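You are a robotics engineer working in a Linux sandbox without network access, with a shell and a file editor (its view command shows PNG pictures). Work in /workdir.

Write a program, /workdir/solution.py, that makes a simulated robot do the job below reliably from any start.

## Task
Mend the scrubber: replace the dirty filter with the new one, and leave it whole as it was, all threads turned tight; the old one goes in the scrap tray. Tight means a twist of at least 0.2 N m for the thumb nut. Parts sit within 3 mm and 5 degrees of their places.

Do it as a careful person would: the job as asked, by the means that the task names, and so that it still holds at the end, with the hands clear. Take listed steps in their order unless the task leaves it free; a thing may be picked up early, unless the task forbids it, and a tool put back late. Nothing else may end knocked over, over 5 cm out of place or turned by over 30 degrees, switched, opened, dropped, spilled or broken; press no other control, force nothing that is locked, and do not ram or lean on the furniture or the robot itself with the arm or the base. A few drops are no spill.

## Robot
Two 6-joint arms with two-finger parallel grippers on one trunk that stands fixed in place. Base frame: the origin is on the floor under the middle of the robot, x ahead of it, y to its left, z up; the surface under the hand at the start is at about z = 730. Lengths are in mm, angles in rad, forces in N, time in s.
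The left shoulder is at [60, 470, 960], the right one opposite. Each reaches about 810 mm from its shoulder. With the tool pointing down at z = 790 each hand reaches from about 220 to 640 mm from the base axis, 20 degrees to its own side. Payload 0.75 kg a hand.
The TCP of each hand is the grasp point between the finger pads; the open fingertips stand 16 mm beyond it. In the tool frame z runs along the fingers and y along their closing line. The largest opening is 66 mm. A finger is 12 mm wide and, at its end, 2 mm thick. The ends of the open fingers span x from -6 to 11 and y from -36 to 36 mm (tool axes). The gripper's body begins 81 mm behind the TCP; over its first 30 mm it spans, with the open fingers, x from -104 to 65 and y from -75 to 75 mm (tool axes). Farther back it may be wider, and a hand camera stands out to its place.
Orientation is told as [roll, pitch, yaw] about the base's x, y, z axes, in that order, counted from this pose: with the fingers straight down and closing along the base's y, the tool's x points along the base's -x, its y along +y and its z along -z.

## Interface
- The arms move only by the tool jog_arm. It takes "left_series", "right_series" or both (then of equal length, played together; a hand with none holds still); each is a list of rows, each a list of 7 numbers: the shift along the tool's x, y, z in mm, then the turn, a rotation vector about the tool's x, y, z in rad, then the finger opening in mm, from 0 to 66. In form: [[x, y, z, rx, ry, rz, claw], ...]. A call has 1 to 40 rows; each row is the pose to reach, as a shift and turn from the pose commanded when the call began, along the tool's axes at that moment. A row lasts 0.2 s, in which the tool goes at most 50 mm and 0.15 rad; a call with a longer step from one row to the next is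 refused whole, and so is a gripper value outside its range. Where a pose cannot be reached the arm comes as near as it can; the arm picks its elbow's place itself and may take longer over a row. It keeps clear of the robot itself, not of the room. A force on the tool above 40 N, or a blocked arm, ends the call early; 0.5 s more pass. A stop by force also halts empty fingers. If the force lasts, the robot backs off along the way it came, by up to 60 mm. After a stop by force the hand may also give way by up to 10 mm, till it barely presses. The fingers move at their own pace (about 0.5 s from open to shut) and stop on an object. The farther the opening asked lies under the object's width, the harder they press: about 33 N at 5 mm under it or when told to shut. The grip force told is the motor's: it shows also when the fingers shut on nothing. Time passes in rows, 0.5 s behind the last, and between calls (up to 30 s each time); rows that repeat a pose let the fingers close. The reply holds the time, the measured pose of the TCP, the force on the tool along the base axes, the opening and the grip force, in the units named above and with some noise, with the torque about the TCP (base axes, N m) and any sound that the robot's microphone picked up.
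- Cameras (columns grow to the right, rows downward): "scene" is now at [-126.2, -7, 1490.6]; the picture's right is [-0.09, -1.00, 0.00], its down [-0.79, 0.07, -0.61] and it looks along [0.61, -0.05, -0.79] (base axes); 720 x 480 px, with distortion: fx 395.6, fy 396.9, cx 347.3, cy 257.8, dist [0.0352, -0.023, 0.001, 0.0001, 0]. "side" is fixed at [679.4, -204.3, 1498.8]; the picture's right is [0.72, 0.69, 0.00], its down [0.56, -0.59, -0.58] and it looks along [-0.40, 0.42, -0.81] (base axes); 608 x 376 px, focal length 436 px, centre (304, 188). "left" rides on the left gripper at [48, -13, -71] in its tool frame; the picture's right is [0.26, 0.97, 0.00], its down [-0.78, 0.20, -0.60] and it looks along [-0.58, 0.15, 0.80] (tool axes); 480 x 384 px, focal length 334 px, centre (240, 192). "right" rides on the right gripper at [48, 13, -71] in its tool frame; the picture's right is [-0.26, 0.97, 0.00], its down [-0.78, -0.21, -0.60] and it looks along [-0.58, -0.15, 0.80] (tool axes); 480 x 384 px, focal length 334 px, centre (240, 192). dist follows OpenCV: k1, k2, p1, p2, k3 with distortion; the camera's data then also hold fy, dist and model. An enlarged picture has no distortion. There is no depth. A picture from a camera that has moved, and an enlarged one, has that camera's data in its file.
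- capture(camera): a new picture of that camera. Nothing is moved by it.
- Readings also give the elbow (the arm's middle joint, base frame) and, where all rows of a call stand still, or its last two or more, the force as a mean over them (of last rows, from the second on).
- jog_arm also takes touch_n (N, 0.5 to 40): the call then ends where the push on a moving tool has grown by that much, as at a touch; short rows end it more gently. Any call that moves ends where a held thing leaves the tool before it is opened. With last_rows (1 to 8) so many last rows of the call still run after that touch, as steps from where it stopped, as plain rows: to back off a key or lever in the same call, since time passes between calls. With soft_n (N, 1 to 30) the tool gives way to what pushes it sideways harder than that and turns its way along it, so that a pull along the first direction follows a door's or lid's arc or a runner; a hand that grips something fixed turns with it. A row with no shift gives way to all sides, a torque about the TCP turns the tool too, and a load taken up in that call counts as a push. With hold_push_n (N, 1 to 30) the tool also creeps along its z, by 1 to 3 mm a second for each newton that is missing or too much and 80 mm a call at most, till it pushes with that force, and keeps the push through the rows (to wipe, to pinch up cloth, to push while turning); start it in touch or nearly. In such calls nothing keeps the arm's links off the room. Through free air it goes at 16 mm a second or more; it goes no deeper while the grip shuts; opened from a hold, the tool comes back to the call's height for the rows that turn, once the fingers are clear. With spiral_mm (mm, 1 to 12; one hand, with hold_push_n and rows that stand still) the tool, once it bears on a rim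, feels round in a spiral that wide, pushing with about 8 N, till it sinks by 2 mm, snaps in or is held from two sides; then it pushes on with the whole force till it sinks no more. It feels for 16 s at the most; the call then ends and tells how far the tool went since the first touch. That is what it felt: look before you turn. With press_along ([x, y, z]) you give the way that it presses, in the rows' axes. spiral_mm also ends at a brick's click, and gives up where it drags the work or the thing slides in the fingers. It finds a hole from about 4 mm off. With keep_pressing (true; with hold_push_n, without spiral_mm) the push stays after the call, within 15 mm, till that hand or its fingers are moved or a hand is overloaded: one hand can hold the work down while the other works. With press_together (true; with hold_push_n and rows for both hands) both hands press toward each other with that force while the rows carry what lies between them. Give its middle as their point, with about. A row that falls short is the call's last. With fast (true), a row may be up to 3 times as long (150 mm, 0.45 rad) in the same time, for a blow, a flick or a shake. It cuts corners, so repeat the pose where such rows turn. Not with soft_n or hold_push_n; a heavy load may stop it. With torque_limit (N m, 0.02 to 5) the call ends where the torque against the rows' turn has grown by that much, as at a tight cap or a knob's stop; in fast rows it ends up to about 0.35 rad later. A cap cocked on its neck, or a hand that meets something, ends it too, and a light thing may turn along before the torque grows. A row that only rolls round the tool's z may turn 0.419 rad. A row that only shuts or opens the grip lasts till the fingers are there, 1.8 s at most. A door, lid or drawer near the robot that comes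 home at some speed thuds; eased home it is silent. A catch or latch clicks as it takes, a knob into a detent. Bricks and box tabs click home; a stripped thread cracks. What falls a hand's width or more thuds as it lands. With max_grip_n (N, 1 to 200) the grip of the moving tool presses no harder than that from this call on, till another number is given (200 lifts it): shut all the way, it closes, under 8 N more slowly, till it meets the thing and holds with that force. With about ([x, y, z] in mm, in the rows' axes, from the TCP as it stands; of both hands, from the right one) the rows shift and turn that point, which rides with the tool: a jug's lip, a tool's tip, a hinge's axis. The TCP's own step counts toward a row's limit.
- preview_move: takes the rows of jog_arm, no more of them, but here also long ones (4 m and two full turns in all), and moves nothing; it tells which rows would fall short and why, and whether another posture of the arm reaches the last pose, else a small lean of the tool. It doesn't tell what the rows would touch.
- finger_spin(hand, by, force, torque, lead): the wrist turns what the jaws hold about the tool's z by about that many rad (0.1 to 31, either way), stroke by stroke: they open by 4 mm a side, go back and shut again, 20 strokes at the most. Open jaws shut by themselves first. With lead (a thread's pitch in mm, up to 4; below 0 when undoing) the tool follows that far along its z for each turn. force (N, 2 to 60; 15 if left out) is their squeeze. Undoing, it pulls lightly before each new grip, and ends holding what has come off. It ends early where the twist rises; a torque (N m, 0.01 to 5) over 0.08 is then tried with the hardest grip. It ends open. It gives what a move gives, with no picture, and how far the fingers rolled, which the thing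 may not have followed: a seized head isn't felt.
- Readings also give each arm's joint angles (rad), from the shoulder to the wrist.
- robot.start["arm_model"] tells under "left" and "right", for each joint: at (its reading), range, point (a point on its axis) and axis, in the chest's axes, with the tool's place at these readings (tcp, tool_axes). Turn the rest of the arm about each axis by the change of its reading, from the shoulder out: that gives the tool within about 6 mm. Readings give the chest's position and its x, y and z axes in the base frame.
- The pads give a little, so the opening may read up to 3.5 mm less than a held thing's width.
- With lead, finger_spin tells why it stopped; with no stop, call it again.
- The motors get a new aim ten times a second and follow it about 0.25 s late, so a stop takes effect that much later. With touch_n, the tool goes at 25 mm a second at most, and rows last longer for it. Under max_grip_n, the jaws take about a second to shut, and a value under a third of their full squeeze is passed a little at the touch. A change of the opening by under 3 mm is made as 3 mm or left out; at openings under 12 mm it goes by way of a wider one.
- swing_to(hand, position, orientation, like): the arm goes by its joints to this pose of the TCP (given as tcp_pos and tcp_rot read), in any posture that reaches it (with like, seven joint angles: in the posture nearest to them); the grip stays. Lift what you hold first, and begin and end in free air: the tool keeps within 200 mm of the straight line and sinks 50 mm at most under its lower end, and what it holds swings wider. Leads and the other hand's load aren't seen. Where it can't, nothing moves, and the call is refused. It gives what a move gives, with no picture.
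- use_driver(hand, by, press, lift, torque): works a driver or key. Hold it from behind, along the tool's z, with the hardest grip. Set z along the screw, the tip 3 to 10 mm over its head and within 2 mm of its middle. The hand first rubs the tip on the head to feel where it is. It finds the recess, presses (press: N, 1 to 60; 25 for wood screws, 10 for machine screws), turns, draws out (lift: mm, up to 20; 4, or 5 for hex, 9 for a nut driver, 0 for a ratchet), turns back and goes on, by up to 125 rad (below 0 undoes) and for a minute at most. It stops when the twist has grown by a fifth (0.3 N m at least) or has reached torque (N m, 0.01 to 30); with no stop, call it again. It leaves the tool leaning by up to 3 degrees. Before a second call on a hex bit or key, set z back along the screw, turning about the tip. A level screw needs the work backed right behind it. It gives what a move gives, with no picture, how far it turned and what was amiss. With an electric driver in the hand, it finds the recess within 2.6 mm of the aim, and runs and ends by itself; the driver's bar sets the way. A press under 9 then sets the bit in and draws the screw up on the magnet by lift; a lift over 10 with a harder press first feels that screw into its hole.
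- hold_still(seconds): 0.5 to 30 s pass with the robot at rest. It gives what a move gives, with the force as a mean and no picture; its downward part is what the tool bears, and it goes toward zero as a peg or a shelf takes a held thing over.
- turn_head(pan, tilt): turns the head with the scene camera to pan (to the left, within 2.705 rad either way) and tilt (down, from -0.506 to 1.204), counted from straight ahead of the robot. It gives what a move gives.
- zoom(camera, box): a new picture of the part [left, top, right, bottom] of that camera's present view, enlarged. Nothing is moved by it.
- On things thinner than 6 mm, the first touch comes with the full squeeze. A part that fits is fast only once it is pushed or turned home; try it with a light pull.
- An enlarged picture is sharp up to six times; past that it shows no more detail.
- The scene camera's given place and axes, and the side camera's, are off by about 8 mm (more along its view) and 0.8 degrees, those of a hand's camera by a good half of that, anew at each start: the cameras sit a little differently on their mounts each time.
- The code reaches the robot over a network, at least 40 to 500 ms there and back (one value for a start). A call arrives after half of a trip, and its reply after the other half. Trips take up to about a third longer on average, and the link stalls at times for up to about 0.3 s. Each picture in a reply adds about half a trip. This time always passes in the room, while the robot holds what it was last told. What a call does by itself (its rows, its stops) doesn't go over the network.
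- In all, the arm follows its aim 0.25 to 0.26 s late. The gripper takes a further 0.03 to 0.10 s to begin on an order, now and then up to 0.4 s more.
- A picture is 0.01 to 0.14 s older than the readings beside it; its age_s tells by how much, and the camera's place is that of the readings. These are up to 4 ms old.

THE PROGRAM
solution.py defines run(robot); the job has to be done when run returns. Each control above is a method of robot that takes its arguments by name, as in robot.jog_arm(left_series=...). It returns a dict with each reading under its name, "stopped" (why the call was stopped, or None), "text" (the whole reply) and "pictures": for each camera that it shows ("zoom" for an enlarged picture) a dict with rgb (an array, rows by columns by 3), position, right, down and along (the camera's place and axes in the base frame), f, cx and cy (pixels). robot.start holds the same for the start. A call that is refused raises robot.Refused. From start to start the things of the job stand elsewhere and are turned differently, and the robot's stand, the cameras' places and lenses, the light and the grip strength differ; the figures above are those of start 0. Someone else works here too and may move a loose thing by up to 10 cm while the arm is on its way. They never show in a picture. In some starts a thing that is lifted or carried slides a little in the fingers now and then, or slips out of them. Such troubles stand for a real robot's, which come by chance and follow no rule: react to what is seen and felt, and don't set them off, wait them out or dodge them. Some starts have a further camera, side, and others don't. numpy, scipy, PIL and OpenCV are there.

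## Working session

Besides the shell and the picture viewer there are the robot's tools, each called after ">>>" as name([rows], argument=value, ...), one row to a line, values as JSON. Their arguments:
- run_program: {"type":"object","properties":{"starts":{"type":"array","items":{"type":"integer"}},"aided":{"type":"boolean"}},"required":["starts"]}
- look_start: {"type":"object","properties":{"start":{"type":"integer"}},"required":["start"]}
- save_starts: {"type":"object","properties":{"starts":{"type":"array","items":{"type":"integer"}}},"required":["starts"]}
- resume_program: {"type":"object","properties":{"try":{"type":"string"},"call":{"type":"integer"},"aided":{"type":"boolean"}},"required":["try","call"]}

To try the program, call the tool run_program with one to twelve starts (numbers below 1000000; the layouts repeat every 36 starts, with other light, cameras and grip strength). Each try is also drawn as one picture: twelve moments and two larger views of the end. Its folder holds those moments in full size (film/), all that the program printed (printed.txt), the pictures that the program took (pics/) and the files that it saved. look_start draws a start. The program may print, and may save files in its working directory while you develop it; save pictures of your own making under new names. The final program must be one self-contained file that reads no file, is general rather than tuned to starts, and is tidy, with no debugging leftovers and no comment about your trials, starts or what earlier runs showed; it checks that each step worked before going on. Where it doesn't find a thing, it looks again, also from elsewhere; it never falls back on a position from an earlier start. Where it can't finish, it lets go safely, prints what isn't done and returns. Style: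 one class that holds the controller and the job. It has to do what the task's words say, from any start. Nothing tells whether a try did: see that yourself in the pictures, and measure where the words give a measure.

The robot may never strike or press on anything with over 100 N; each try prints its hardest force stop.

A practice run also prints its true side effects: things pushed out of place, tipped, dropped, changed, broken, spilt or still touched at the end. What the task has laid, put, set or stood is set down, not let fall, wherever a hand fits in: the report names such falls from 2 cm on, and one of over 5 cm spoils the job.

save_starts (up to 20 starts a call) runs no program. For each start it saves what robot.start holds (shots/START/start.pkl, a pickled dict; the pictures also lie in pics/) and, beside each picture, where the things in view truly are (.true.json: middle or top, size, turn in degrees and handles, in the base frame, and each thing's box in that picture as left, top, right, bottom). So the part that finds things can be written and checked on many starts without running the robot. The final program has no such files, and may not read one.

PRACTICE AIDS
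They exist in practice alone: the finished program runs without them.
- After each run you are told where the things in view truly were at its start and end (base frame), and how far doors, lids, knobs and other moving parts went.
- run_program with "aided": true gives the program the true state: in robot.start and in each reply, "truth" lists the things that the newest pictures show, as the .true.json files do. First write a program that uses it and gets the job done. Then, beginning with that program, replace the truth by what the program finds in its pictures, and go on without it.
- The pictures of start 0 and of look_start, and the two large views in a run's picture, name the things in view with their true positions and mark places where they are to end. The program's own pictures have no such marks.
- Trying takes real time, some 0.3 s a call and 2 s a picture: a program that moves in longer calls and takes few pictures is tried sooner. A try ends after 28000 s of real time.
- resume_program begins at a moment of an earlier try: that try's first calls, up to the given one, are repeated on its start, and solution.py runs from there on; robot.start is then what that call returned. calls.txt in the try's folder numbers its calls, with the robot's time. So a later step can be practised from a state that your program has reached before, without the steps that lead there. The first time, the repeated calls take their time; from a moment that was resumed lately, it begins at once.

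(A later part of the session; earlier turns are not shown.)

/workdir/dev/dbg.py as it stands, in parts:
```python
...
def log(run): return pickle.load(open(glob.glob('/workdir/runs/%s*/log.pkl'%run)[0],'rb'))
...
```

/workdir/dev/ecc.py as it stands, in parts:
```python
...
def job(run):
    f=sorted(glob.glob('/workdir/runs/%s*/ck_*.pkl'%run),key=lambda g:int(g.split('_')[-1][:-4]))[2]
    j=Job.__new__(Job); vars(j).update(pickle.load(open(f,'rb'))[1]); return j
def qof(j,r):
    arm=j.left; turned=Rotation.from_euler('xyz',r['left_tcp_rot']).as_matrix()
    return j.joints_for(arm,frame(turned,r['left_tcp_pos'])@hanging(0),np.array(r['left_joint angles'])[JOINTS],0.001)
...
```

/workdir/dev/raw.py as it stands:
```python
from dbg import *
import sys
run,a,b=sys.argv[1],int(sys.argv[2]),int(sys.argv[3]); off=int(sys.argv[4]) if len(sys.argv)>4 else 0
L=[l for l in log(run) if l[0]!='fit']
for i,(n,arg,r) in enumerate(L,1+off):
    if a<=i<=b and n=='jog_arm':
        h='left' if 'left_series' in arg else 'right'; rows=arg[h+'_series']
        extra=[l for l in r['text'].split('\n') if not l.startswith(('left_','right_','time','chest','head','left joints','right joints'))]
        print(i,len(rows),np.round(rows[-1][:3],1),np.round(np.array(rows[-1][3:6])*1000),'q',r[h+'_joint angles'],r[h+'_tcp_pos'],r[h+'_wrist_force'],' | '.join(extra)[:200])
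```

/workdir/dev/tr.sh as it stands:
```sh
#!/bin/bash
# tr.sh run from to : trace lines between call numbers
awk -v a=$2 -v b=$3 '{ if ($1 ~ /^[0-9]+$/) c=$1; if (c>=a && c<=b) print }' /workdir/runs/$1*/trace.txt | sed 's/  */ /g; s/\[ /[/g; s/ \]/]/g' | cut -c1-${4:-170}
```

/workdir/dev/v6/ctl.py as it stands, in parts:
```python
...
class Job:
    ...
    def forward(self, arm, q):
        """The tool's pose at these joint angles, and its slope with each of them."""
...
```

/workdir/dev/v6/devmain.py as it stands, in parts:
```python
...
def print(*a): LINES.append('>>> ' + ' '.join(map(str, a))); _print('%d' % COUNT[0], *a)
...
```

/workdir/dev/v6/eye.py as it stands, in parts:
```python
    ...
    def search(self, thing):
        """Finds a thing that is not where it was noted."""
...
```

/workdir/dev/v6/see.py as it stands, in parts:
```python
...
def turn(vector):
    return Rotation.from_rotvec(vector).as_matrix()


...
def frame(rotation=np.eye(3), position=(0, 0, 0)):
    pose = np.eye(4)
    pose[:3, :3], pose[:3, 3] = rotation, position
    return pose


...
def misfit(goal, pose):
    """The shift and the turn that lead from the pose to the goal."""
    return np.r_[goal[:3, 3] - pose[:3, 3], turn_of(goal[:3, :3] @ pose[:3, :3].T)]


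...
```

```bash
cd /workdir/dev && cat > creep.py <<'E'
from ecc import *
def series(run):
    j=job(run); arm=j.left; L=[l for l in log(run) if l[0]!='fit']
    cmd=None; prev=None
    for i,(n,a,r) in enumerate(L,1):
        if 'left_tcp_pos' not in r: continue
        q=qof(j,r)
        if cmd is None: cmd=j.forward(arm,q)[0]; aim=q.copy()
        if n=='jog_arm' and 'left_series' in a:
            row=np.array(a['left_series'][-1]); rows=np.array(a['left_series'])
            if r.get('stopped'): cmd=j.forward(arm,q)[0]; aim=q.copy(); prev=(q,r['time']); yield i,'stop',q,aim,None,None,rows,r; continue
            cmd=cmd@frame(turn(row[3:6]),row[:3]); aim=q.copy()
            for _ in range(6):
                p,s=j.forward(arm,aim); aim=aim+np.linalg.solve(s,misfit(cmd,p))
            still=abs(rows[:,:5]).max()<1e-6
            if prev: yield i,'still' if still else 'move',q,aim,prev[0],r['time']-prev[1],rows,r
        prev=(q,r['time'])
if __name__=='__main__':
    for run in sys.argv[1:2]:
        for i,k,q,aim,q0,dt,rows,r in series(run):
            if int(sys.argv[2])<=i<=int(sys.argv[3]) and q0 is not None:
                print(i,k,len(rows),'gap',rows[-1][6],'dt %.1f'%dt,'lead',np.round((aim-q)*1e3).astype(int),'dq',np.round((q-q0)*1e3).astype(int)[:5],'z',r['left_tcp_pos'][2])
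E
python creep.py 021_start114 20 40;echo; python creep.py 021_start114 160 215
```

```text
20 move 29 gap 40.0 dt 8.2 lead [-280 -285  782    2 -522 -273] dq [  418  1087 -1059   -16    19] z 863.4
22 move 2 gap 40.0 dt 2.6 lead [-281 -273  782   15 -527 -281] dq [  0   4  12   4 -44] z 858.1
25 move 1 gap 40.0 dt 1.9 lead [-282 -285  782   18 -523 -283] dq [ 0  0  2  1 -3] z 857.2
26 move 3 gap 40.0 dt 1.2 lead [-278 -262  774   -5 -529 -265] dq [ 0 19  1 -2  8] z 846.5
27 move 3 gap 40.0 dt 1.2 lead [-276 -262  773   -4 -538 -261] dq [ 0  5  1  0 -1] z 843.7
28 move 2 gap 40.0 dt 1.1 lead [-286 -316  776   27 -525 -285] dq [  5 -15  34  -7 -44] z 842.4
29 still 1 gap 0.0 dt 1.0 lead [-285 -313  772   28 -519 -285] dq [ 0 -3  5 -1 -5] z 842.5
30 move 1 gap 0.0 dt 0.8 lead [-282 -244  758    7 -529 -268] dq [0 0 0 0 0] z 842.3
31 still 3 gap 0.0 dt 1.2 lead [-284 -244  758    7 -525 -256] dq [ 2  0  0  0 -4] z 842.4
32 move 1 gap 0.0 dt 0.8 lead [-286 -278  764   17 -520 -276] dq [ 0  0  1  0 -1] z 842.4
33 still 1 gap 40.0 dt 1.0 lead [-286 -278  763   18 -520 -283] dq [ 0  0  1 -1  0] z 842.2
34 move 3 gap 40.0 dt 1.3 lead [-289 -321  774   33 -514 -296] dq [  0 -17   0   2   4] z 851.5
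35 still 3 gap 40.0 dt 1.2 lead [-290 -316  766   35 -506 -305] dq [ 0 -6  9 -1 -8] z 852.0
37 move 1 gap 40.0 dt 1.3 lead [-287 -274  759   24 -515 -292] dq [ 0 -1  2  0 -5] z 852.0
38 move 3 gap 40.0 dt 1.2 lead [-290 -254  748   19 -518 -285] dq [ -4  21 -10   5  17] z 843.6
39 still 1 gap 0.0 dt 1.8 lead [-288 -256  751   18 -518 -284] dq [-2  2 -3  2  1] z 843.5
40 still 14 gap 0.0 dt 3.5 lead [-285 -257  754   16 -520 -272] dq [-4  1 -3  3  2] z 843.9

160 move 1 gap 40.0 dt 1.4 lead [-233 -486 1155   21 -702 -222] dq [ 0 -1  4 -2 -2] z 851.6
161 move 3 gap 40.0 dt 1.3 lead [-234 -466 1142   14 -699 -216] dq [-1  8  5  2 -5] z 845.1
162 still 1 gap 0.0 dt 1.8 lead [-234 -481 1162   15 -714 -217] dq [ -1  15 -21  -1  15] z 842.5
163 move 1 gap 0.0 dt 0.8 lead [-233 -469 1152   11 -704 -212] dq [ 0 -1  4  0 -5] z 841.8
164 still 14 gap 0.0 dt 3.5 lead [-232 -475 1159   12 -706 -204] dq [-1  6 -6  0  2] z 839.9
165 move 1 gap 0.0 dt 0.8 lead [-233 -494 1173   16 -719 -217] dq [  0   5 -12  -1  14] z 840.8
166 still 1 gap 40.0 dt 1.1 lead [-233 -494 1173   16 -718 -216] dq [ 0  1  0  0 -2] z 840.4
167 move 3 gap 40.0 dt 1.2 lead [-235 -544 1200   28 -721 -226] dq [  0  -6 -16   0  11] z 848.7
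168 move 3 gap 40.0 dt 1.2 lead [-235 -542 1185   29 -706 -227] dq [  0  -7  16   0 -14] z 848.2
169 move 3 gap 40.0 dt 1.2 lead [-236 -546 1194   31 -713 -228] dq [ 0 -3 -7 -1  8] z 852.0
170 still 14 gap 40.0 dt 3.4 lead [-236 -527 1180   29 -707 -240] dq [  0 -19  14   1  -7] z 859.0
172 move 1 gap 40.0 dt 1.5 lead [-234 -507 1162   24 -696 -223] dq [  0   2  14   0 -12] z 853.8
173 move 3 gap 40.0 dt 1.2 lead [-229 -482 1167   22 -714 -222] dq [ 2  7 -9  0  4] z 852.5
174 move 3 gap 40.0 dt 1.2 lead [-229 -479 1169   17 -713 -216] dq [ 0 12 -5  3  1] z 846.6
175 move 3 gap 40.0 dt 1.2 lead [-230 -492 1177   14 -718 -213] dq [ 0 13 -9  2 11] z 841.4
176 still 1 gap 0.0 dt 2.1 lead [-230 -494 1178   16 -724 -215] dq [ 0  2 -1 -2  6] z 840.5
177 still 14 gap 0.0 dt 3.6 lead [-228 -496 1175   16 -716 -213] dq [-3  2  3  0 -8] z 838.3
178 move 1 gap 0.0 dt 0.8 lead [-229 -509 1179   19 -719 -222] dq [ 0 -1 -1  0  4] z 838.8
179 still 1 gap 40.0 dt 1.0 lead [-229 -509 1179   18 -719 -222] dq [0 0 0 2 0] z 838.7
180 move 3 gap 40.0 dt 1.2 lead [-233 -547 1182   32 -703 -235] dq [  1 -32  11   1  -7] z 854.5
181 still 14 gap 40.0 dt 3.4 lead [-234 -529 1169   32 -696 -247] dq [  1 -18  12  -1  -7] z 861.5
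183 move 1 gap 40.0 dt 1.4 lead [-233 -502 1171   26 -702 -233] dq [ 0  1 -4  0 -1] z 862.2
184 move 3 gap 40.0 dt 1.3 lead [-229 -482 1174   12 -721 -213] dq [  2  28 -11  -5  11] z 849.1
185 move 3 gap 40.0 dt 1.2 lead [-234 -484 1166   18 -712 -218] dq [  0   9   4   5 -17] z 842.3
186 move 3 gap 40.0 dt 1.2 lead [-235 -483 1164   14 -709 -217] dq [ 0  0  1 -1  9] z 842.0
187 still 1 gap 0.0 dt 1.8 lead [-233 -479 1143   11 -703 -214] dq [-2 -5 21  2 -6] z 838.5
188 still 1 gap 40.0 dt 1.0 lead [-233 -479 1144   10 -703 -214] dq [ 0  0 -1  1  0] z 838.6
189 move 1 gap 40.0 dt 0.8 lead [-233 -486 1145   10 -699 -217] dq [ 0  1  4  0 -2] z 836.8
190 move 3 gap 40.0 dt 1.3 lead [-232 -514 1128   24 -685 -230] dq [  0 -35  41  -3 -32] z 845.2
191 move 3 gap 40.0 dt 1.2 lead [-233 -509 1124   30 -681 -230] dq [  3  -5   5  -6 -10] z 847.1
192 still 1 gap 0.0 dt 3.2 lead [ 2212  -820  1660   459 -1816   568] dq [  0 -14   9  -1  -7] z 852.6
193 move 11 gap 0.0 dt 2.8 lead [-241 -570 1185   44 -686 -239] dq [  1 -40 -58   2  76] z 894.0
194 move 25 gap 0.0 dt 5.7 lead [-283 -375  831   36 -512 -288] dq [ -42 -268  524    8 -205] z 888.1
196 move 25 gap 40.0 dt 7.3 lead [-233 -486 1150   22 -693 -226] dq [  41  287 -506  -10  188] z 877.1
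198 move 4 gap 40.0 dt 2.9 lead [-238 -457 1122   27 -685 -230] dq [ -1  24  18   2 -42] z 857.4
201 move 1 gap 40.0 dt 3.7 lead [-236 -478 1137   23 -692 -229] dq [ -3   9 -12   7   9] z 855.5
202 move 3 gap 40.0 dt 1.2 lead [-228 -451 1125   10 -696 -216] dq [ 1 19  5 -3 -4] z 842.9
203 still 1 gap 0.0 dt 1.8 lead [-229 -462 1129   10 -700 -211] dq [ 1 10 -3  0  5] z 837.8
204 still 1 gap 40.0 dt 0.8 lead [-230 -462 1129   13 -700 -213] dq [ 1  0  0 -3  0] z 837.8
205 move 1 gap 40.0 dt 0.9 lead [-231 -460 1123   14 -692 -213] dq [ 1 -1  5 -1 -5] z 836.8
206 move 3 gap 40.0 dt 1.2 lead [-234 -516 1139   29 -690 -224] dq [ 0 -9 -3  0  7] z 843.0
207 move 3 gap 40.0 dt 1.3 lead [-235 -512 1133   31 -685 -226] dq [  0  -4   5   2 -15] z 843.9
208 still 1 gap 0.0 dt 2.0 lead [-232 -510 1150   31 -700 -227] dq [ -2  -2 -16   0  15] z 850.0
209 still 1 gap 40.0 dt 1.2 lead [-232 -511 1141   31 -691 -227] dq [ 0  1  9  0 -9] z 846.7
210 move 1 gap 40.0 dt 1.0 lead [-231 -469 1138   20 -698 -219] dq [ 0  1 -7  0  6] z 848.4
211 move 3 gap 40.0 dt 1.2 lead [-230 -471 1138   12 -700 -215] dq [ 2  0  2  1 21] z 847.6
212 move 3 gap 40.0 dt 1.3 lead [-231 -472 1132   17 -694 -219] dq [  0   2   6  -1 -24] z 844.9
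213 still 1 gap 0.0 dt 1.8 lead [-230 -472 1136   21 -699 -219] dq [-1  0 -4 -4  5] z 846.3
214 move 1 gap 0.0 dt 0.8 lead [-229 -461 1133   16 -696 -216] dq [ 0  2  0  0 -1] z 845.5
215 still 14 gap 0.0 dt 3.5 lead [-228 -473 1154   16 -712 -206] dq [ -1  12 -21   1  17] z 844.3
```

```bash
cd /workdir/dev && sed -i 's/if cmd is None: cmd=j.forward(arm,q)\[0\]; aim=q.copy()/if cmd is None: cmd=j.forward(arm,arm.at)[0]; aim=q.copy()/' creep.py && python creep.py 021_start114 20 40;echo; python creep.py 021_start114 160 215
```

```text
20 move 29 gap 40.0 dt 8.2 lead [ 3  7 -6 -2  2 -4] dq [  418  1087 -1059   -16    19] z 863.4
22 move 2 gap 40.0 dt 2.6 lead [ 3  4 13  1 -9  0] dq [  0   4  12   4 -44] z 858.1
25 move 1 gap 40.0 dt 1.9 lead [ 3 -4 10  0 -6  1] dq [ 0  0  2  1 -3] z 857.2
26 move 3 gap 40.0 dt 1.2 lead [ 4  6 10 -5 -4  1] dq [ 0 19  1 -2  8] z 846.5
27 move 3 gap 40.0 dt 1.2 lead [  5   5   9  -6 -12   5] dq [ 0  5  1  0 -1] z 843.7
28 move 2 gap 40.0 dt 1.1 lead [  2 -42  20   0 -15   6] dq [  5 -15  34  -7 -44] z 842.4
29 still 1 gap 0.0 dt 1.0 lead [  2 -39  15   0 -10   6] dq [ 0 -3  5 -1 -5] z 842.5
30 move 1 gap 0.0 dt 0.8 lead [ 2  8 14  0 -9  5] dq [0 0 0 0 0] z 842.3
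31 still 3 gap 0.0 dt 1.2 lead [ 0  9 14  0 -5 16] dq [ 2  0  0  0 -4] z 842.4
32 move 1 gap 0.0 dt 0.8 lead [  0 -15  14   0  -5   6] dq [ 0  0  1  0 -1] z 842.4
33 still 1 gap 40.0 dt 1.0 lead [  0 -15  12   1  -5  -2] dq [ 0  0  1 -1  0] z 842.2
34 move 3 gap 40.0 dt 1.3 lead [  0 -39  13  -2  -8   1] dq [  0 -17   0   2   4] z 851.5
35 still 3 gap 40.0 dt 1.2 lead [  0 -34   5   0  -1  -8] dq [ 0 -6  9 -1 -8] z 852.0
37 move 1 gap 40.0 dt 1.3 lead [ 1 -7  7 -1 -4 -3] dq [ 0 -1  2  0 -5] z 852.0
38 move 3 gap 40.0 dt 1.2 lead [-4  5  0  4 -3  0] dq [ -4  21 -10   5  17] z 843.6
39 still 1 gap 0.0 dt 1.8 lead [-2  3  4  2 -4  0] dq [-2  2 -3  2  1] z 843.5
40 still 14 gap 0.0 dt 3.5 lead [ 2  1  7  0 -6 13] dq [-4  1 -3  3  2] z 843.9

160 move 1 gap 40.0 dt 1.4 lead [  0 -12  13   3  -9   0] dq [ 0 -1  4 -2 -2] z 851.6
161 move 3 gap 40.0 dt 1.3 lead [-2 -2  8  1 -3  2] dq [-1  8  5  2 -5] z 845.1
162 still 1 gap 0.0 dt 1.8 lead [ -1 -16  29   2 -18   2] dq [ -1  15 -21  -1  15] z 842.5
163 move 1 gap 0.0 dt 0.8 lead [-1 -1  8  2 -1  3] dq [ 0 -1  4  0 -5] z 841.8
164 still 14 gap 0.0 dt 3.5 lead [ 0 -8 15  3 -3 11] dq [-1  6 -6  0  2] z 839.9
165 move 1 gap 0.0 dt 0.8 lead [  0 -21  25   3 -17   1] dq [  0   5 -12  -1  14] z 840.8
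166 still 1 gap 40.0 dt 1.1 lead [  0 -21  24   3 -16   1] dq [ 0  1  0  0 -2] z 840.4
167 move 3 gap 40.0 dt 1.2 lead [  0 -53  39   3 -26   1] dq [  0  -6 -16   0  11] z 848.7
168 move 3 gap 40.0 dt 1.2 lead [  0 -49  24   3 -12   1] dq [  0  -7  16   0 -14] z 848.2
169 move 3 gap 40.0 dt 1.2 lead [  0 -51  31   3 -20   1] dq [ 0 -3 -7 -1  8] z 852.0
170 still 14 gap 40.0 dt 3.4 lead [  0 -32  17   2 -13 -11] dq [  0 -19  14   1  -7] z 859.0
172 move 1 gap 40.0 dt 1.5 lead [  0 -20   6   2  -1   1] dq [  0   2  14   0 -12] z 853.8
173 move 3 gap 40.0 dt 1.2 lead [  2  -4  15   5 -13  -1] dq [ 2  7 -9  0  4] z 852.5
174 move 3 gap 40.0 dt 1.2 lead [  2  -6  19   4 -10   3] dq [ 0 12 -5  3  1] z 846.6
175 move 3 gap 40.0 dt 1.2 lead [  1 -19  28   2 -16   5] dq [ 0 13 -9  2 11] z 841.4
176 still 1 gap 0.0 dt 2.1 lead [  1 -21  29   4 -22   4] dq [ 0  2 -1 -2  6] z 840.5
177 still 14 gap 0.0 dt 3.6 lead [  4 -24  27   4 -14   6] dq [-3  2  3  0 -8] z 838.3
178 move 1 gap 0.0 dt 0.8 lead [  3 -33  29   4 -20   0] dq [ 0 -1 -1  0  4] z 838.8
179 still 1 gap 40.0 dt 1.0 lead [  3 -33  29   2 -20   0] dq [0 0 0 2 0] z 838.7
180 move 3 gap 40.0 dt 1.2 lead [  2 -50  20   1 -14   0] dq [  1 -32  11   1  -7] z 854.5
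181 still 14 gap 40.0 dt 3.4 lead [  1 -32   7   1  -7 -13] dq [  1 -18  12  -1  -7] z 861.5
183 move 1 gap 40.0 dt 1.4 lead [  1 -18  22   1 -12  -4] dq [ 0  1 -4  0 -1] z 862.2
184 move 3 gap 40.0 dt 1.3 lead [  2 -12  32   0 -22   1] dq [  2  28 -11  -5  11] z 849.1
185 move 3 gap 40.0 dt 1.2 lead [ -2 -17  27   2 -15   4] dq [  0   9   4   5 -17] z 842.3
186 move 3 gap 40.0 dt 1.2 lead [ -3 -17  26   2 -12   2] dq [ 0  0  1 -1  9] z 842.0
187 still 1 gap 0.0 dt 1.8 lead [  0 -12   6   0  -6   5] dq [-2 -5 21  2 -6] z 838.5
188 still 1 gap 40.0 dt 1.0 lead [  0 -12   6  -1  -6   5] dq [ 0  0 -1  1  0] z 838.6
189 move 1 gap 40.0 dt 0.8 lead [  0 -25  20  -1  -9   2] dq [ 0  1  4  0 -2] z 836.8
190 move 3 gap 40.0 dt 1.3 lead [  4 -47  17  -3 -13  -1] dq [  0 -35  41  -3 -32] z 845.2
191 move 3 gap 40.0 dt 1.2 lead [  2 -42  12   2  -9  -1] dq [  3  -5   5  -6 -10] z 847.1
192 still 1 gap 0.0 dt 3.2 lead [  2 -28   3   3  -2   3] dq [  0 -14   9  -1  -7] z 852.6
193 move 11 gap 0.0 dt 2.8 lead [  1 -56  33   1 -24   3] dq [  1 -40 -58   2  76] z 894.0
194 move 25 gap 0.0 dt 5.7 lead [ -2 -35   6   3  -3   1] dq [ -42 -268  524    8 -205] z 888.1
196 move 25 gap 40.0 dt 7.3 lead [  2  -2  10   1 -11  -3] dq [  41  287 -506  -10  188] z 877.1
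198 move 4 gap 40.0 dt 2.9 lead [-3  2 10  7 -5 -2] dq [ -1  24  18   2 -42] z 857.4
201 move 1 gap 40.0 dt 3.7 lead [ -1 -16  22   0 -14   1] dq [ -3   9 -12   7   9] z 855.5
202 move 3 gap 40.0 dt 1.2 lead [  3  -2  17  -1 -10   0] dq [ 1 19  5 -3 -4] z 842.9
203 still 1 gap 0.0 dt 1.8 lead [  3 -13  21  -1 -14   5] dq [ 1 10 -3  0  5] z 837.8
204 still 1 gap 40.0 dt 0.8 lead [  2 -13  21   2 -14   3] dq [ 1  0  0 -3  0] z 837.8
205 move 1 gap 40.0 dt 0.9 lead [  1 -10  13   4  -5   2] dq [ 1 -1  5 -1 -5] z 836.8
206 move 3 gap 40.0 dt 1.2 lead [  0 -45  15   4 -11   3] dq [ 0 -9 -3  0  7] z 843.0
207 move 3 gap 40.0 dt 1.3 lead [  0 -41  10   3  -6   4] dq [  0  -4   5   2 -15] z 843.9
208 still 1 gap 0.0 dt 2.0 lead [  2 -39  26   3 -21   3] dq [ -2  -2 -16   0  15] z 850.0
209 still 1 gap 40.0 dt 1.2 lead [  2 -40  17   3 -12   3] dq [ 0  1  9  0 -9] z 846.7
210 move 1 gap 40.0 dt 1.0 lead [  2 -10  19   3 -13   2] dq [ 0  1 -7  0  6] z 848.4
211 move 3 gap 40.0 dt 1.2 lead [  2 -10  17   1 -13   1] dq [ 2  0  2  1 21] z 847.6
212 move 3 gap 40.0 dt 1.3 lead [  1 -12  12   1  -7   0] dq [  0   2   6  -1 -24] z 844.9
213 still 1 gap 0.0 dt 1.8 lead [  2 -12  16   5 -12  -1] dq [-1  0 -4 -4  5] z 846.3
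214 move 1 gap 0.0 dt 0.8 lead [ 2 -3 12  4 -5 -1] dq [ 0  2  0  0 -1] z 845.5
215 still 14 gap 0.0 dt 3.5 lead [  4 -16  34   4 -22   9] dq [ -1  12 -21   1  17] z 844.3
```

```bash
cd /workdir/dev && python creep.py 021_start116 473 489; python raw.py 021_start116 477 481; ./tr.sh 021_start116 490 560 120 | grep -v "look\|TRUE"; python creep.py 021_start119 612 628; python creep.py 021_start122 259 275
```

```text
473 move 14 gap 40.0 dt 4.3 lead [ 0 14  4 15 -4 -9] dq [ 172 -335  741   -5 -407] z 827.8
475 move 8 gap 40.0 dt 3.2 lead [ 3  9 -8 17 -1 -5] dq [  28  161 -105    6  -36] z 782.6
477 move 7 gap 40.0 dt 2.7 lead [ 3 15  6 18 -9 -6] dq [  2  42   1   0 -47] z 763.6
478 move 3 gap 40.0 dt 1.2 lead [  3  23   5  19 -14  -6] dq [0 0 1 0 0] z 763.3
479 move 3 gap 40.0 dt 1.4 lead [  3  28   4  20 -18  -5] dq [-1  1  0  0  0] z 762.8
480 move 3 gap 40.0 dt 1.4 lead [  3  33   4  21 -22  -5] dq [0 0 0 0 0] z 762.5
481 move 3 gap 40.0 dt 1.4 lead [  3  37   4  21 -25  -4] dq [0 0 0 0 0] z 762.3
482 move 3 gap 40.0 dt 1.5 lead [  2  40   3  22 -27  -4] dq [ 0  1  1  0 -2] z 761.9
483 move 3 gap 40.0 dt 1.4 lead [  2  42   3  22 -30  -4] dq [0 1 0 0 0] z 761.7
484 move 3 gap 40.0 dt 1.4 lead [  2  45   2  23 -33  -4] dq [0 0 0 0 0] z 761.5
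485 move 3 gap 40.0 dt 1.4 lead [  1  47   2  23 -37  -3] dq [0 0 0 0 0] z 761.5
486 move 1 gap 40.0 dt 1.2 lead [ -1   4   6  21 -43 -10] dq [  1 -19   0   2   4] z 770.2
487 still 1 gap 40.0 dt 1.0 lead [ -1   6   6  18 -43  -8] dq [ 0 -2  0  3  0] z 771.1
488 move 11 gap 40.0 dt 3.0 lead [ -3  -6  15  18 -49  -3] dq [   0 -117  -21   -2  110] z 828.8
489 move 4 gap 40.0 dt 1.7 lead [ -5   3  28  16 -53  -6] dq [-32 -65 119  -1 -27] z 827.6
477 7 [ 2.4 -2.7 24.6] [ 4.  5. -1.] q [1.148, 0.641, 0.0, 1.667, -0.026, 0.848, -0.417] [246.6, 64.6, 763.6] [-0.3, 0.5, 2.1] left hand out of reach, approached as far as the arm can: row 6 (row 6: the arm would meet the robot's body; short by 3.0 mm and 0.0 rad)
478 3 [ 0.5 -0.4  3.7] [ 2.  3. -1.] q [1.148, 0.641, 0.0, 1.669, -0.026, 0.848, -0.417] [246.4, 64.7, 763.3] [0.0, 0.6, 1.8] left hand out of reach, approached as far as the arm can: row 2 (row 2: the arm would meet the robot's body; short by 4.0 mm and 0.0 rad)
479 3 [ 0.2 -0.2  2.9] [ 1.  1. -1.] q [1.148, 0.642, 0.0, 1.669, -0.026, 0.848, -0.417] [246.6, 65.1, 762.8] [0.2, 0.4, 1.4] 
480 3 [ 0.  -0.2  2.2] [ 1.  0. -0.] q [1.148, 0.642, 0.0, 1.669, -0.026, 0.848, -0.417] [246.4, 65.2, 762.5] [0.3, 1.2, 2.3] 
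481 3 [-0.  -0.1  1.7] [ 0.  0. -0.] q [1.148, 0.642, 0.0, 1.669, -0.026, 0.848, -0.417] [246.3, 65.2, 762.3] [-0.6, 0.7, 1.6] 
492 t869 settle 2 True [0.6 -0. 2. 0.3 -0. 0.]
494 t871 move [245.5 62.9 765.4] [-0.7 -0.5 -1.4 0. 0.1 -0.2] [-1.3, 3.5, 2.5]
506 t888 settle 12 False [-0.7 -0.3 -1.9 -0.3 -0.1 -0.1]
>>> Trying again: the fingers did not come round the left nut.
508 t892 move [244.9 62.3 804.6] [0.6 0.4 0.3 0.1 -0.1 0.1] [-0.5, 0.2, -4.3]
508 t892 ===== 9 tighten the left nut
508 t892 plan left nut left 0 [1.4 0. 21.8] [244.9 63.8 741.2] y-91 t0.0
512 t898 settle 2 True [0.6 0.2 1.5 0.4 -0. -0.4]
514 t901 move [245.7 62.3 766.1] [-0.8 0.3 -2.2 0.1 0.1 0.] [-2.4, 3.8, 1.7]
524 t915 settle 10 False [-3.6 5.4 -12. 1.4 0.7 0.1]
>>> Trying again: the fingers did not come round the left nut.
526 t919 move [250.9 52.5 834.1] [-2.2 4.4 -18.4 2.3 1.2 0.3] [-0.6, -0.1, -3.0]
526 t919 ===== 9 tighten the left nut
526 t919 plan left nut left 0 [1.4 0. 21.8] [244.9 64.1 741.1] y-91 t0.0
530 t924 settle 2 True [0.2 0.9 2.2 0.1 -0. 0.]
532 t927 move [245.3 62. 767.5] [-0.4 0.6 -3.5 0.2 0. -0.4] [0.5, -0.9, 1.7]
540 t938 settle 8 False [-1.5 2.2 -11.1 0.9 0.4 -0.3]
>>> Trying again: the fingers did not come round the left nut.
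542 t942 move [248.8 56.9 832.7] [-2. 3.2 -17.4 1.7 0.7 0.1] [-0.4, 0.4, -4.2]
542 t942 ===== 9 tighten the left nut
542 t942 plan left nut left 0 [1.4 0. 21.8] [244.9 64. 741.2] y-91 t0.0
546 t948 settle 2 True [-0.8 -0.4 1.3 0.2 0.1 -0.2]
548 t951 move [245.5 61.8 765.] [-0.4 0.7 -0.9 0.3 -0. -0.1] [-2.4, 3.1, 1.9]
549 t952 roll J7 -0.419 gap 24.8 33.1 F [-0.5, 1.9, 1.2] M 0.0 [245.8 61.5 765.1]
550 t953 move [245.1 62.3 778.3] [0.7 -0.8 1.7 -0.2 -0.1 0.1] [0.6, -0.1, -3.8]
551 t953 hold left nut True #138 0.53 [0.3 0.7 -0.1 0. -0.5 0.] [-2.3 -0.1 -2.1 -0. -0.1 -0.1]
553 t962 hold left nut True #139 0.60 [0.2 0.2 -0.6 0.4 0.5 0.] [-2.1 0.1 -2.7 0.4 0.4 -0.1]
553 t962 sight left True #140 0.72 [-0.6 -0.4 0.4 -0.3 0.6 -0.3] s2 [380.1 32.1 741.8] -90.9 [-3 -12 7 24 -11 -27] [-37.
554 t964 settle 1 True [-0.8 0.8 -2.1 -0.2 -0.3 -0.2]
555 t964 hold left nut True #141 0.56 [-0.2 -0.1 0.3 0.1 0.3 0.] [-2.3 0. -2.4 0.5 0.7 -0.1]
555 t964 sight left True #142 0.74 [-0.6 -0.3 0. -0.3 -0.2 -0.3] s3 [380.2 32.5 741.9] -91.0 [-3 -12 7 24 -11 -27] [-34.
556 t966 settle 1 True [-0.4 0.8 1. -0.2 0. 0.3]
613 move 7 gap 40.0 dt 2.6 lead [-3  1 -8  8  8 -4] dq [ -13  168 -156    9    7] z 782.7
615 move 7 gap 40.0 dt 2.5 lead [ 5  4  7  3 -8  0] dq [  1  35  12  -2 -58] z 763.7
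616 move 3 gap 40.0 dt 1.4 lead [ 4  9 -6  2  5  6] dq [  2   0  13   0 -16] z 760.7
617 move 3 gap 40.0 dt 1.3 lead [ 5  7 -6  2  1  7] dq [0 2 0 0 0] z 759.7
618 move 3 gap 40.0 dt 1.3 lead [ 4  4 -6  6  5  4] dq [ 1  3  0 -5 -9] z 758.1
619 move 3 gap 40.0 dt 1.4 lead [  4 -27  -6  10   5  -1] dq [ 0 -9  0  3  1] z 762.4
620 move 3 gap 40.0 dt 1.3 lead [  3 -26  -7   8   6  -6] dq [ 0 -2  1  2 10] z 763.0
621 move 3 gap 40.0 dt 1.3 lead [ 2  7 -7  7  8 -3] dq [  1   9   0   0 -14] z 758.8
622 move 3 gap 40.0 dt 1.3 lead [-2  6 -7  7  9 -2] dq [ 1  1  0 -1  0] z 758.5
623 move 3 gap 40.0 dt 1.3 lead [-3  6 -7  7  9 -2] dq [0 0 0 0 0] z 758.3
624 move 3 gap 40.0 dt 1.4 lead [ -5 -34  -7   9   9  -8] dq [ 0 -1 -1 -2  9] z 759.2
625 move 3 gap 40.0 dt 1.3 lead [ -4 -32  -7  11  -3  -9] dq [-2 -1 -1 -2  1] z 759.9
626 move 3 gap 40.0 dt 1.3 lead [ -3 -29  -6  13   4 -10] dq [  0  -3  -1   0 -10] z 761.5
627 move 3 gap 40.0 dt 1.3 lead [ -3 -27  -6   9  12  -8] dq [ 0 -2  0  5  4] z 762.6
628 still 1 gap 40.0 dt 0.9 lead [ -3 -26  -7   9  12  -8] dq [0 0 0 0 0] z 762.8
259 move 3 gap 40.0 dt 1.2 lead [  0 -17  -4  -1  -4   4] dq [ 0 -4 -8  0  8] z 860.7
260 still 14 gap 40.0 dt 3.4 lead [  1 -17  -8   0   1 -12] dq [ 0  0  4 -1 -5] z 859.7
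262 move 1 gap 40.0 dt 1.2 lead [ 0 16  3 -1 -3 -1] dq [ 0 -1 -7  0  4] z 862.4
263 move 3 gap 40.0 dt 1.2 lead [ 0 23 -5  0  0  0] dq [ 4 14  9 -3  9] z 851.3
264 move 3 gap 40.0 dt 1.1 lead [-1 10  4 -4 -4  2] dq [ -5  13  -9   5 -11] z 846.5
265 move 3 gap 40.0 dt 1.4 lead [  2 -22   7  -1 -13   1] dq [  5 -13  -3 -11  21] z 855.2
266 move 3 gap 40.0 dt 1.2 lead [  2 -22  14   2 -16   1] dq [ 0  0 -6  6 -9] z 857.4
267 move 3 gap 40.0 dt 1.1 lead [ 0 15  3 -2 -8  1] dq [ 1  8  7  4 -4] z 850.4
268 move 3 gap 40.0 dt 1.2 lead [-1 12 -6 -5  4  2] dq [ -3   3   9  -4 -12] z 846.0
269 move 3 gap 40.0 dt 1.2 lead [  0 -20 -10  -3   3   3] dq [-1 -9  2 -2 14] z 850.3
270 move 3 gap 40.0 dt 1.2 lead [  3 -18  -1  -2 -10   4] dq [ 0 -2 -9  0  1] z 854.5
271 move 3 gap 40.0 dt 1.1 lead [  3 -16  -2   0  -8   5] dq [ 0 -2  2  0 -1] z 855.0
272 move 3 gap 40.0 dt 1.2 lead [  4 -16  -1   0  -8   4] dq [ 0  0 -2  1  1] z 855.9
273 move 3 gap 40.0 dt 1.2 lead [  4  21 -21  -1  11   4] dq [  0   4  16   2 -18] z 848.8
274 move 3 gap 40.0 dt 1.2 lead [  1 -18 -22   0   2   2] dq [ 3 -4  1 -1 18] z 850.7
275 still 1 gap 40.0 dt 0.8 lead [  1 -18 -20  -1   1   2] dq [ 0  0 -1  0  1] z 851.4
```

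```bash
cd /workdir/dev && cat > zs.py <<'E'
import re,glob,sys,numpy as np
rows=[]
for d in sorted(glob.glob('/workdir/runs/%s*'%sys.argv[1])):
    z0=739; step=0; last=None; rise=0; setz=None
    for l in open(d+'/trace.txt'):
        m=re.search(r'===== (\d+)',l)
        if m: step=int(m[1])
        m=re.search(r'sight left True.* s\d+ \[\s*(\S+)\s+(\S+)\s+(\S+)\s*\]',l)
        if m: z0=float(m[3])
        m=re.search(r'rise \S+ exp (\S+)',l)
        if m: rise=float(m[1]); last=None
        m=re.search(r'settle \d+ \w+ \[\s*(\S+)\s+(\S+)\s+(\S+)',l)
        if m: setz=float(m[3]); last='settle'
        m=re.search(r'roll J7 (\S+) gap (\S+) (\S+) .*\[\s*(\S+)\s+(\S+)\s+(\S+)\s*\]',l)
        if m and step in(1,2,9,10) and float(m[3])<20:
            tip=float(m[6])-16.3-z0-84-rise
            if last=='settle': rows.append([step,rise,6.3-setz,tip,np.nan,float(m[2])]); last='grip'
            elif last=='grip': rows[-1][4]=tip
R=np.array(rows); np.set_printoptions(precision=1,suppress=True)
for s in (1,2,9,10):
    r=R[R[:,0]==s]; print(s,len(r),'settled',np.percentile(r[:,2],[0,5,50,95,100]),'grip',np.percentile(r[:,3],[0,5,50,95,100]),'end',np.nanpercentile(r[:,4],[0,5,50,95,100]),'end over fan',np.nanpercentile(r[:,4]+r[:,1],[0,5,50]))
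E
python zs.py 021; python ecc.py 021_start109 021_start113 021_start118 021_start119 021_start120 021_start122 021_start127 021_start140 021_start135 021_start116
```

```text
1 104 settled [4.  4.3 6.6 8.5 8.7] grip [3.5 4.  5.9 8.1 9.9] end [2.5 4.1 6.1 8.2 9.9] end over fan [3.5 5.  9.2]
2 117 settled [2.9 3.8 6.8 8.9 9.7] grip [-1.3  2.5  5.8  9.9 13.2] end [-3.4 -1.2  4.5  8.3 11.1] end over fan [0.  0.7 7.2]
9 69 settled [4.  4.6 6.9 8.7 8.8] grip [3.6 4.  6.3 7.9 8.7] end [2.6 3.1 5.7 7.5 8.2] end over fan [4.  5.7 8.8]
10 68 settled [2.9 3.9 6.8 9.2 9.7] grip [-1.2  1.4  5.5  9.2 14.8] end [-5.4 -1.7  3.7  6.9  7.9] end over fan [-0.8  0.3  6.8]
109 161 d314 miss2 z830 tilt0 [ 2.1 -0.1 16.4] [ 3.   0.1 15.5] [ 2.8  0.1 15.5] [ 2.3  0.2 15.2] 
109 466 d-314 miss-1 z834 tilt0 [ 1.5 -1.1 16.2] [ 2.6 -0.4 15.4] [ 2.6 -0.4 15.4] [ 2.6  0.7 14.8] 
113 105 d314 miss1 z834 tilt0 [ 2.5 -0.4 17.4] [ 2.3 -0.1 17.1] [ 2.3 -0.1 17.1] [ 1.9 -0.3 17. ] 
113 137 d125 miss0 z835 tilt1 [ 1.1  0.6 16.8] [ 2.4  0.4 14.7] [ 2.3  0.3 14.7] [ 0.4  0.6 15. ] 
113 253 d314 miss10 z834 tilt1 [ 3.3 -0.3 18. ] [ 4.   0.2 15.6] [ 3.9  0.1 15.7] [ 2.8 -1.6 12.2] 
113 266 d314 miss-1 z835 tilt0 [ 3.   0.1 12.8] [3.1 0.2 8.6] [2.9 0.2 7.5] [ 1.9 -0.2  6.8] 
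113 276 d156 miss0 z835 tilt4 [ 2.6 -1.2 17.5] [ 2.2 -0.8 17.3] [ 2.2 -0.8 17.3] [-0.4  3.5 20.1] 
118 69 d314 miss4 z831 tilt0 [ 1.7 -0.1 14.6] [ 3.2  0.3 15.2] [ 3.   0.2 15.3] [ 3.  -0.5 14.9] 
118 187 d314 miss12 z830 tilt0 [ 2.7 -0.2 17.6] [ 1.9 -0.3 16.1] [ 1.9 -0.3 16.2] [-0.  -0.5 12.1] 
118 209 d314 miss10 z832 tilt1 [ 1.3 -0.4 16.7] [ 3.2 -0.  14. ] [ 3.2 -0.  14. ] [ 0.3 -1.6 12. ] 
118 233 d314 miss13 z834 tilt1 [ 2.2  0.8 17.4] [ 1.9  0.2 14.2] [ 2.   0.2 14.2] [ 0.9 -0.3  9.1] 
118 692 d-314 miss-1 z837 tilt1 [ 2.4  0.  14.4] [ 3.4 -0.7 17.2] [ 3.8 -0.7 17.1] [ 3.4 -1.1 13.2] 
119 59 d314 miss1 z831 tilt0 [ 0.5 -0.6 16.2] [ 2.3 -0.4 14.4] [ 2.3 -0.4 14.4] [ 2.1 -0.4 14.4] 
119 68 d314 miss0 z832 tilt0 [ 2.5  0.1 14. ] [ 2.5 -0.3 13.8] [ 2.5 -0.3 13.8] [ 2.2  0.2 14.4] 
119 82 d313 miss0 z833 tilt0 [ 1.7 -0.  17.8] [ 3.  -0.2 18.1] [ 2.9 -0.2 18.1] [ 2.5 -0.2 17.4] 
119 111 d127 miss-0 z835 tilt1 [ 2.3  0.2 17. ] [ 2.7 -0.1 16.7] [ 2.7 -0.1 16.7] [ 0.3  1.6 17.4] 
119 677 d-314 miss0 z834 tilt0 [ 1.1  0.1 16.5] [ 3.3 -0.6 13.2] [ 3.3 -0.5 13.2] [ 3.2 -0.7 11.5] 
119 702 d-314 miss2 z832 tilt0 [ 1.7 -0.3 16.3] [ 2.8 -0.1 14. ] [ 2.5 -0.  13.7] [ 2.7  0.4 13. ] 
119 715 d-314 miss-0 z832 tilt0 [ 2.5  0.1 14.7] [ 2.6  0.3 14.7] [ 2.5  0.3 14.7] [ 0.9 -0.1 13.2] 
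119 742 d-160 miss1 z830 tilt2 [ 2.4 -0.4 13.7] [ 2.9 -0.2 13.4] [ 2.9 -0.2 13.4] [ 0.7  2.5 15.3] 
120 96 d314 miss0 z834 tilt0 [ 2.1 -0.2 16.8] [ 2.5  0.  15.9] [ 2.5  0.  15.9] [ 2.4 -0.1 16.2] 
120 116 d124 miss-0 z835 tilt1 [ 2. -0. 18.] [ 2.5 -0.1 17.7] [ 2.5 -0.1 17.7] [ 0.3  2.1 18.3] 
120 177 d314 miss8 z830 tilt0 [ 1.5  0.6 16.5] [ 2.7  0.6 13.8] [ 2.5  0.6 11.8] [3.  0.5 9.1] 
120 210 d314 miss4 z833 tilt0 [ 2.6  0.3 17.5] [ 3.2  0.1 15.2] [ 3.2  0.1 15.2] [ 2.  -0.2 13.2] 
120 237 d315 miss11 z835 tilt1 [ 2.2 -0.4 17.3] [ 3.   0.1 14.2] [ 2.9  0.1 14.3] [ 1.1 -0.4 12.3] 
120 654 d-314 miss-3 z835 tilt0 [ 1.5 -0.2 15.4] [ 3.5 -0.1 11.3] [ 3.4 -0.1 11.3] [ 4.2 -0.  10.8] 
120 724 d-314 miss-6 z831 tilt0 [ 2.2  0.8 15.7] [ 2.9  0.2 13.6] [ 3.1  0.1 13.6] [ 1.6 -0.2 11.9] 
120 735 d-160 miss-1 z830 tilt2 [ 0.7  0.1 19. ] [ 2.7  0.1 13.7] [ 2.4  0.2 13.2] [ 0.6  2.1 12.7] 
122 66 d314 miss4 z831 tilt0 [ 1.7  0.1 16.1] [ 2.5  0.  15.9] [ 2.5  0.  15.9] [ 2.3 -0.1 15.9] 
122 235 d314 miss4 z832 tilt1 [ 2.1  0.2 15.5] [ 2.3  0.3 15.3] [ 2.3  0.3 15.3] [ 2.  -0.6 13.6] 
122 244 d315 miss2 z833 tilt0 [ 1.8 -0.5 16. ] [ 2.6 -0.3 14.8] [ 2.4 -0.2 13.1] [ 2.5 -0.3 11.4] 
122 298 d124 miss122 z836 tilt2 [ 1.6  0.4 19.5] [ 1.8  0.6 19.8] [ 1.8  0.6 19.8] [-0.7  0.6 18.6] 
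122 795 d-314 miss-12 z831 tilt0 [ 1.8 -0.9 16. ] [ 2.8 -0.2 10.9] [ 3.  -0.4 10.9] [0.7 0.4 7. ] 
127 86 d314 miss0 z833 tilt0 [ 1.3  0.3 15.7] [ 2.9  0.1 15.7] [ 3.1  0.1 15.5] [ 2.6 -0.8 15. ] 
127 123 d124 miss0 z835 tilt0 [ 2.   0.1 15. ] [ 2.9 -0.2 13.8] [ 2.9 -0.2 13.8] [ 0.4  2.3 14.7] 
127 199 d315 miss7 z832 tilt0 [ 2.   0.2 14.2] [ 2.8 -0.2 13. ] [ 2.7 -0.3 10.6] [ 2.9 -0.5  7.1] 
127 209 d314 miss6 z833 tilt0 [ 3.3 -0.2 15.3] [ 2.5 -0.4 14.5] [ 2.9 -0.3 13.5] [ 2.3 -1.  11.1] 
127 229 d314 miss-0 z835 tilt0 [ 1.4 -0.8 17.9] [ 2.  -0.8 12.4] [ 2.5 -0.7 12.6] [ 1.4 -0.2 11. ] 
127 241 d125 miss1 z836 tilt2 [ 2.3 -0.2 13.9] [ 2.1 -0.8 15.1] [ 2.2 -0.8 15.5] [ 0.7  2.  14.8] 
127 487 d-314 miss-2 z833 tilt1 [ 2.5 -1.3 15.6] [ 2.7 -0.9 15.3] [ 2.7 -0.9 15.3] [ 2.9  1.1 15. ] 
127 528 d-163 miss0 z830 tilt2 [ 1.  -0.2 16.1] [ 2.9 -0.7 12.7] [ 2.9 -0.6 12.7] [-1.3 -0.9 12.8] 
127 635 d-315 miss-5 z833 tilt0 [ 2.1  1.2 14.8] [ 2.2  0.1 11.7] [ 2.4 -0.1 11.7] [ 0.9 -0.   7.8] 
127 667 d-315 miss-4 z832 tilt1 [ 3.3  0.4 12.6] [ 3.1  0.5 18.7] [ 2.5  0.2 17.7] [ 2.8  1.  15. ] 
140 95 d314 miss1 z834 tilt0 [ 1.9  0.  17.8] [ 2.5 -0.1 15.6] [ 2.5  0.  15.5] [ 2.3 -0.1 15.5] 
140 106 d315 miss-1 z835 tilt1 [ 2.   1.1 17.4] [ 3.2  0.3 16.2] [ 3.2  0.3 16.2] [ 3.1 -0.4 16. ] 
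140 229 d314 miss13 z834 tilt0 [ 1.5  0.4 15.8] [ 2.1  0.4 14.7] [ 1.6  0.3 12.4] [ 0.6 -0.   8.4] 
140 242 d314 miss13 z835 tilt0 [ 1.5 -0.4 16.7] [ 1.5 -0.3 16.1] [ 1.8 -0.2 16.2] [-0.4 -0.4 11.7] 
135 89 d314 miss1 z833 tilt0 [ 2.  -0.2 18. ] [ 2.2 -0.4 18.4] [ 2.3 -0.3 18.4] [ 2.   0.2 18.4] 
135 174 d314 miss11 z830 tilt0 [ 3.  -0.5 13.7] [ 3.5  0.1 13.3] [ 3.5  0.1 13.3] [ 3.2 -0.5  9.1] 
135 204 d314 miss6 z833 tilt0 [ 2.  -0.1 15.4] [ 2.3 -0.4 15.9] [ 2.3 -0.4 15.9] [ 0.7 -0.5 13. ] 
116 76 d314 miss1 z832 tilt0 [ 1.   0.4 17.3] [ 2.3  0.6 15.6] [ 2.3  0.6 15.6] [ 2.   0.7 16. ] 
116 196 d314 miss4 z831 tilt0 [ 1.3 -0.7 17.3] [ 2.9  0.2 16. ] [ 2.9  0.2 16. ] [ 2.2  0.1 16.4] 
116 274 d125 miss-1 z835 tilt1 [ 2.  -0.7 16.6] [ 2.5 -0.  15. ] [ 2.5  0.1 14.9] [ 1.2  1.8 16.1] 
279 [ 1.38 -0.03 16.29  1.41 -0.05 15.52  1.37 -0.05 15.33] [0.69 0.58 1.56 0.88 0.37 1.84 0.88 0.36 1.98] [0.76 0.48 1.66] [0.17 0.11 0.56]
```

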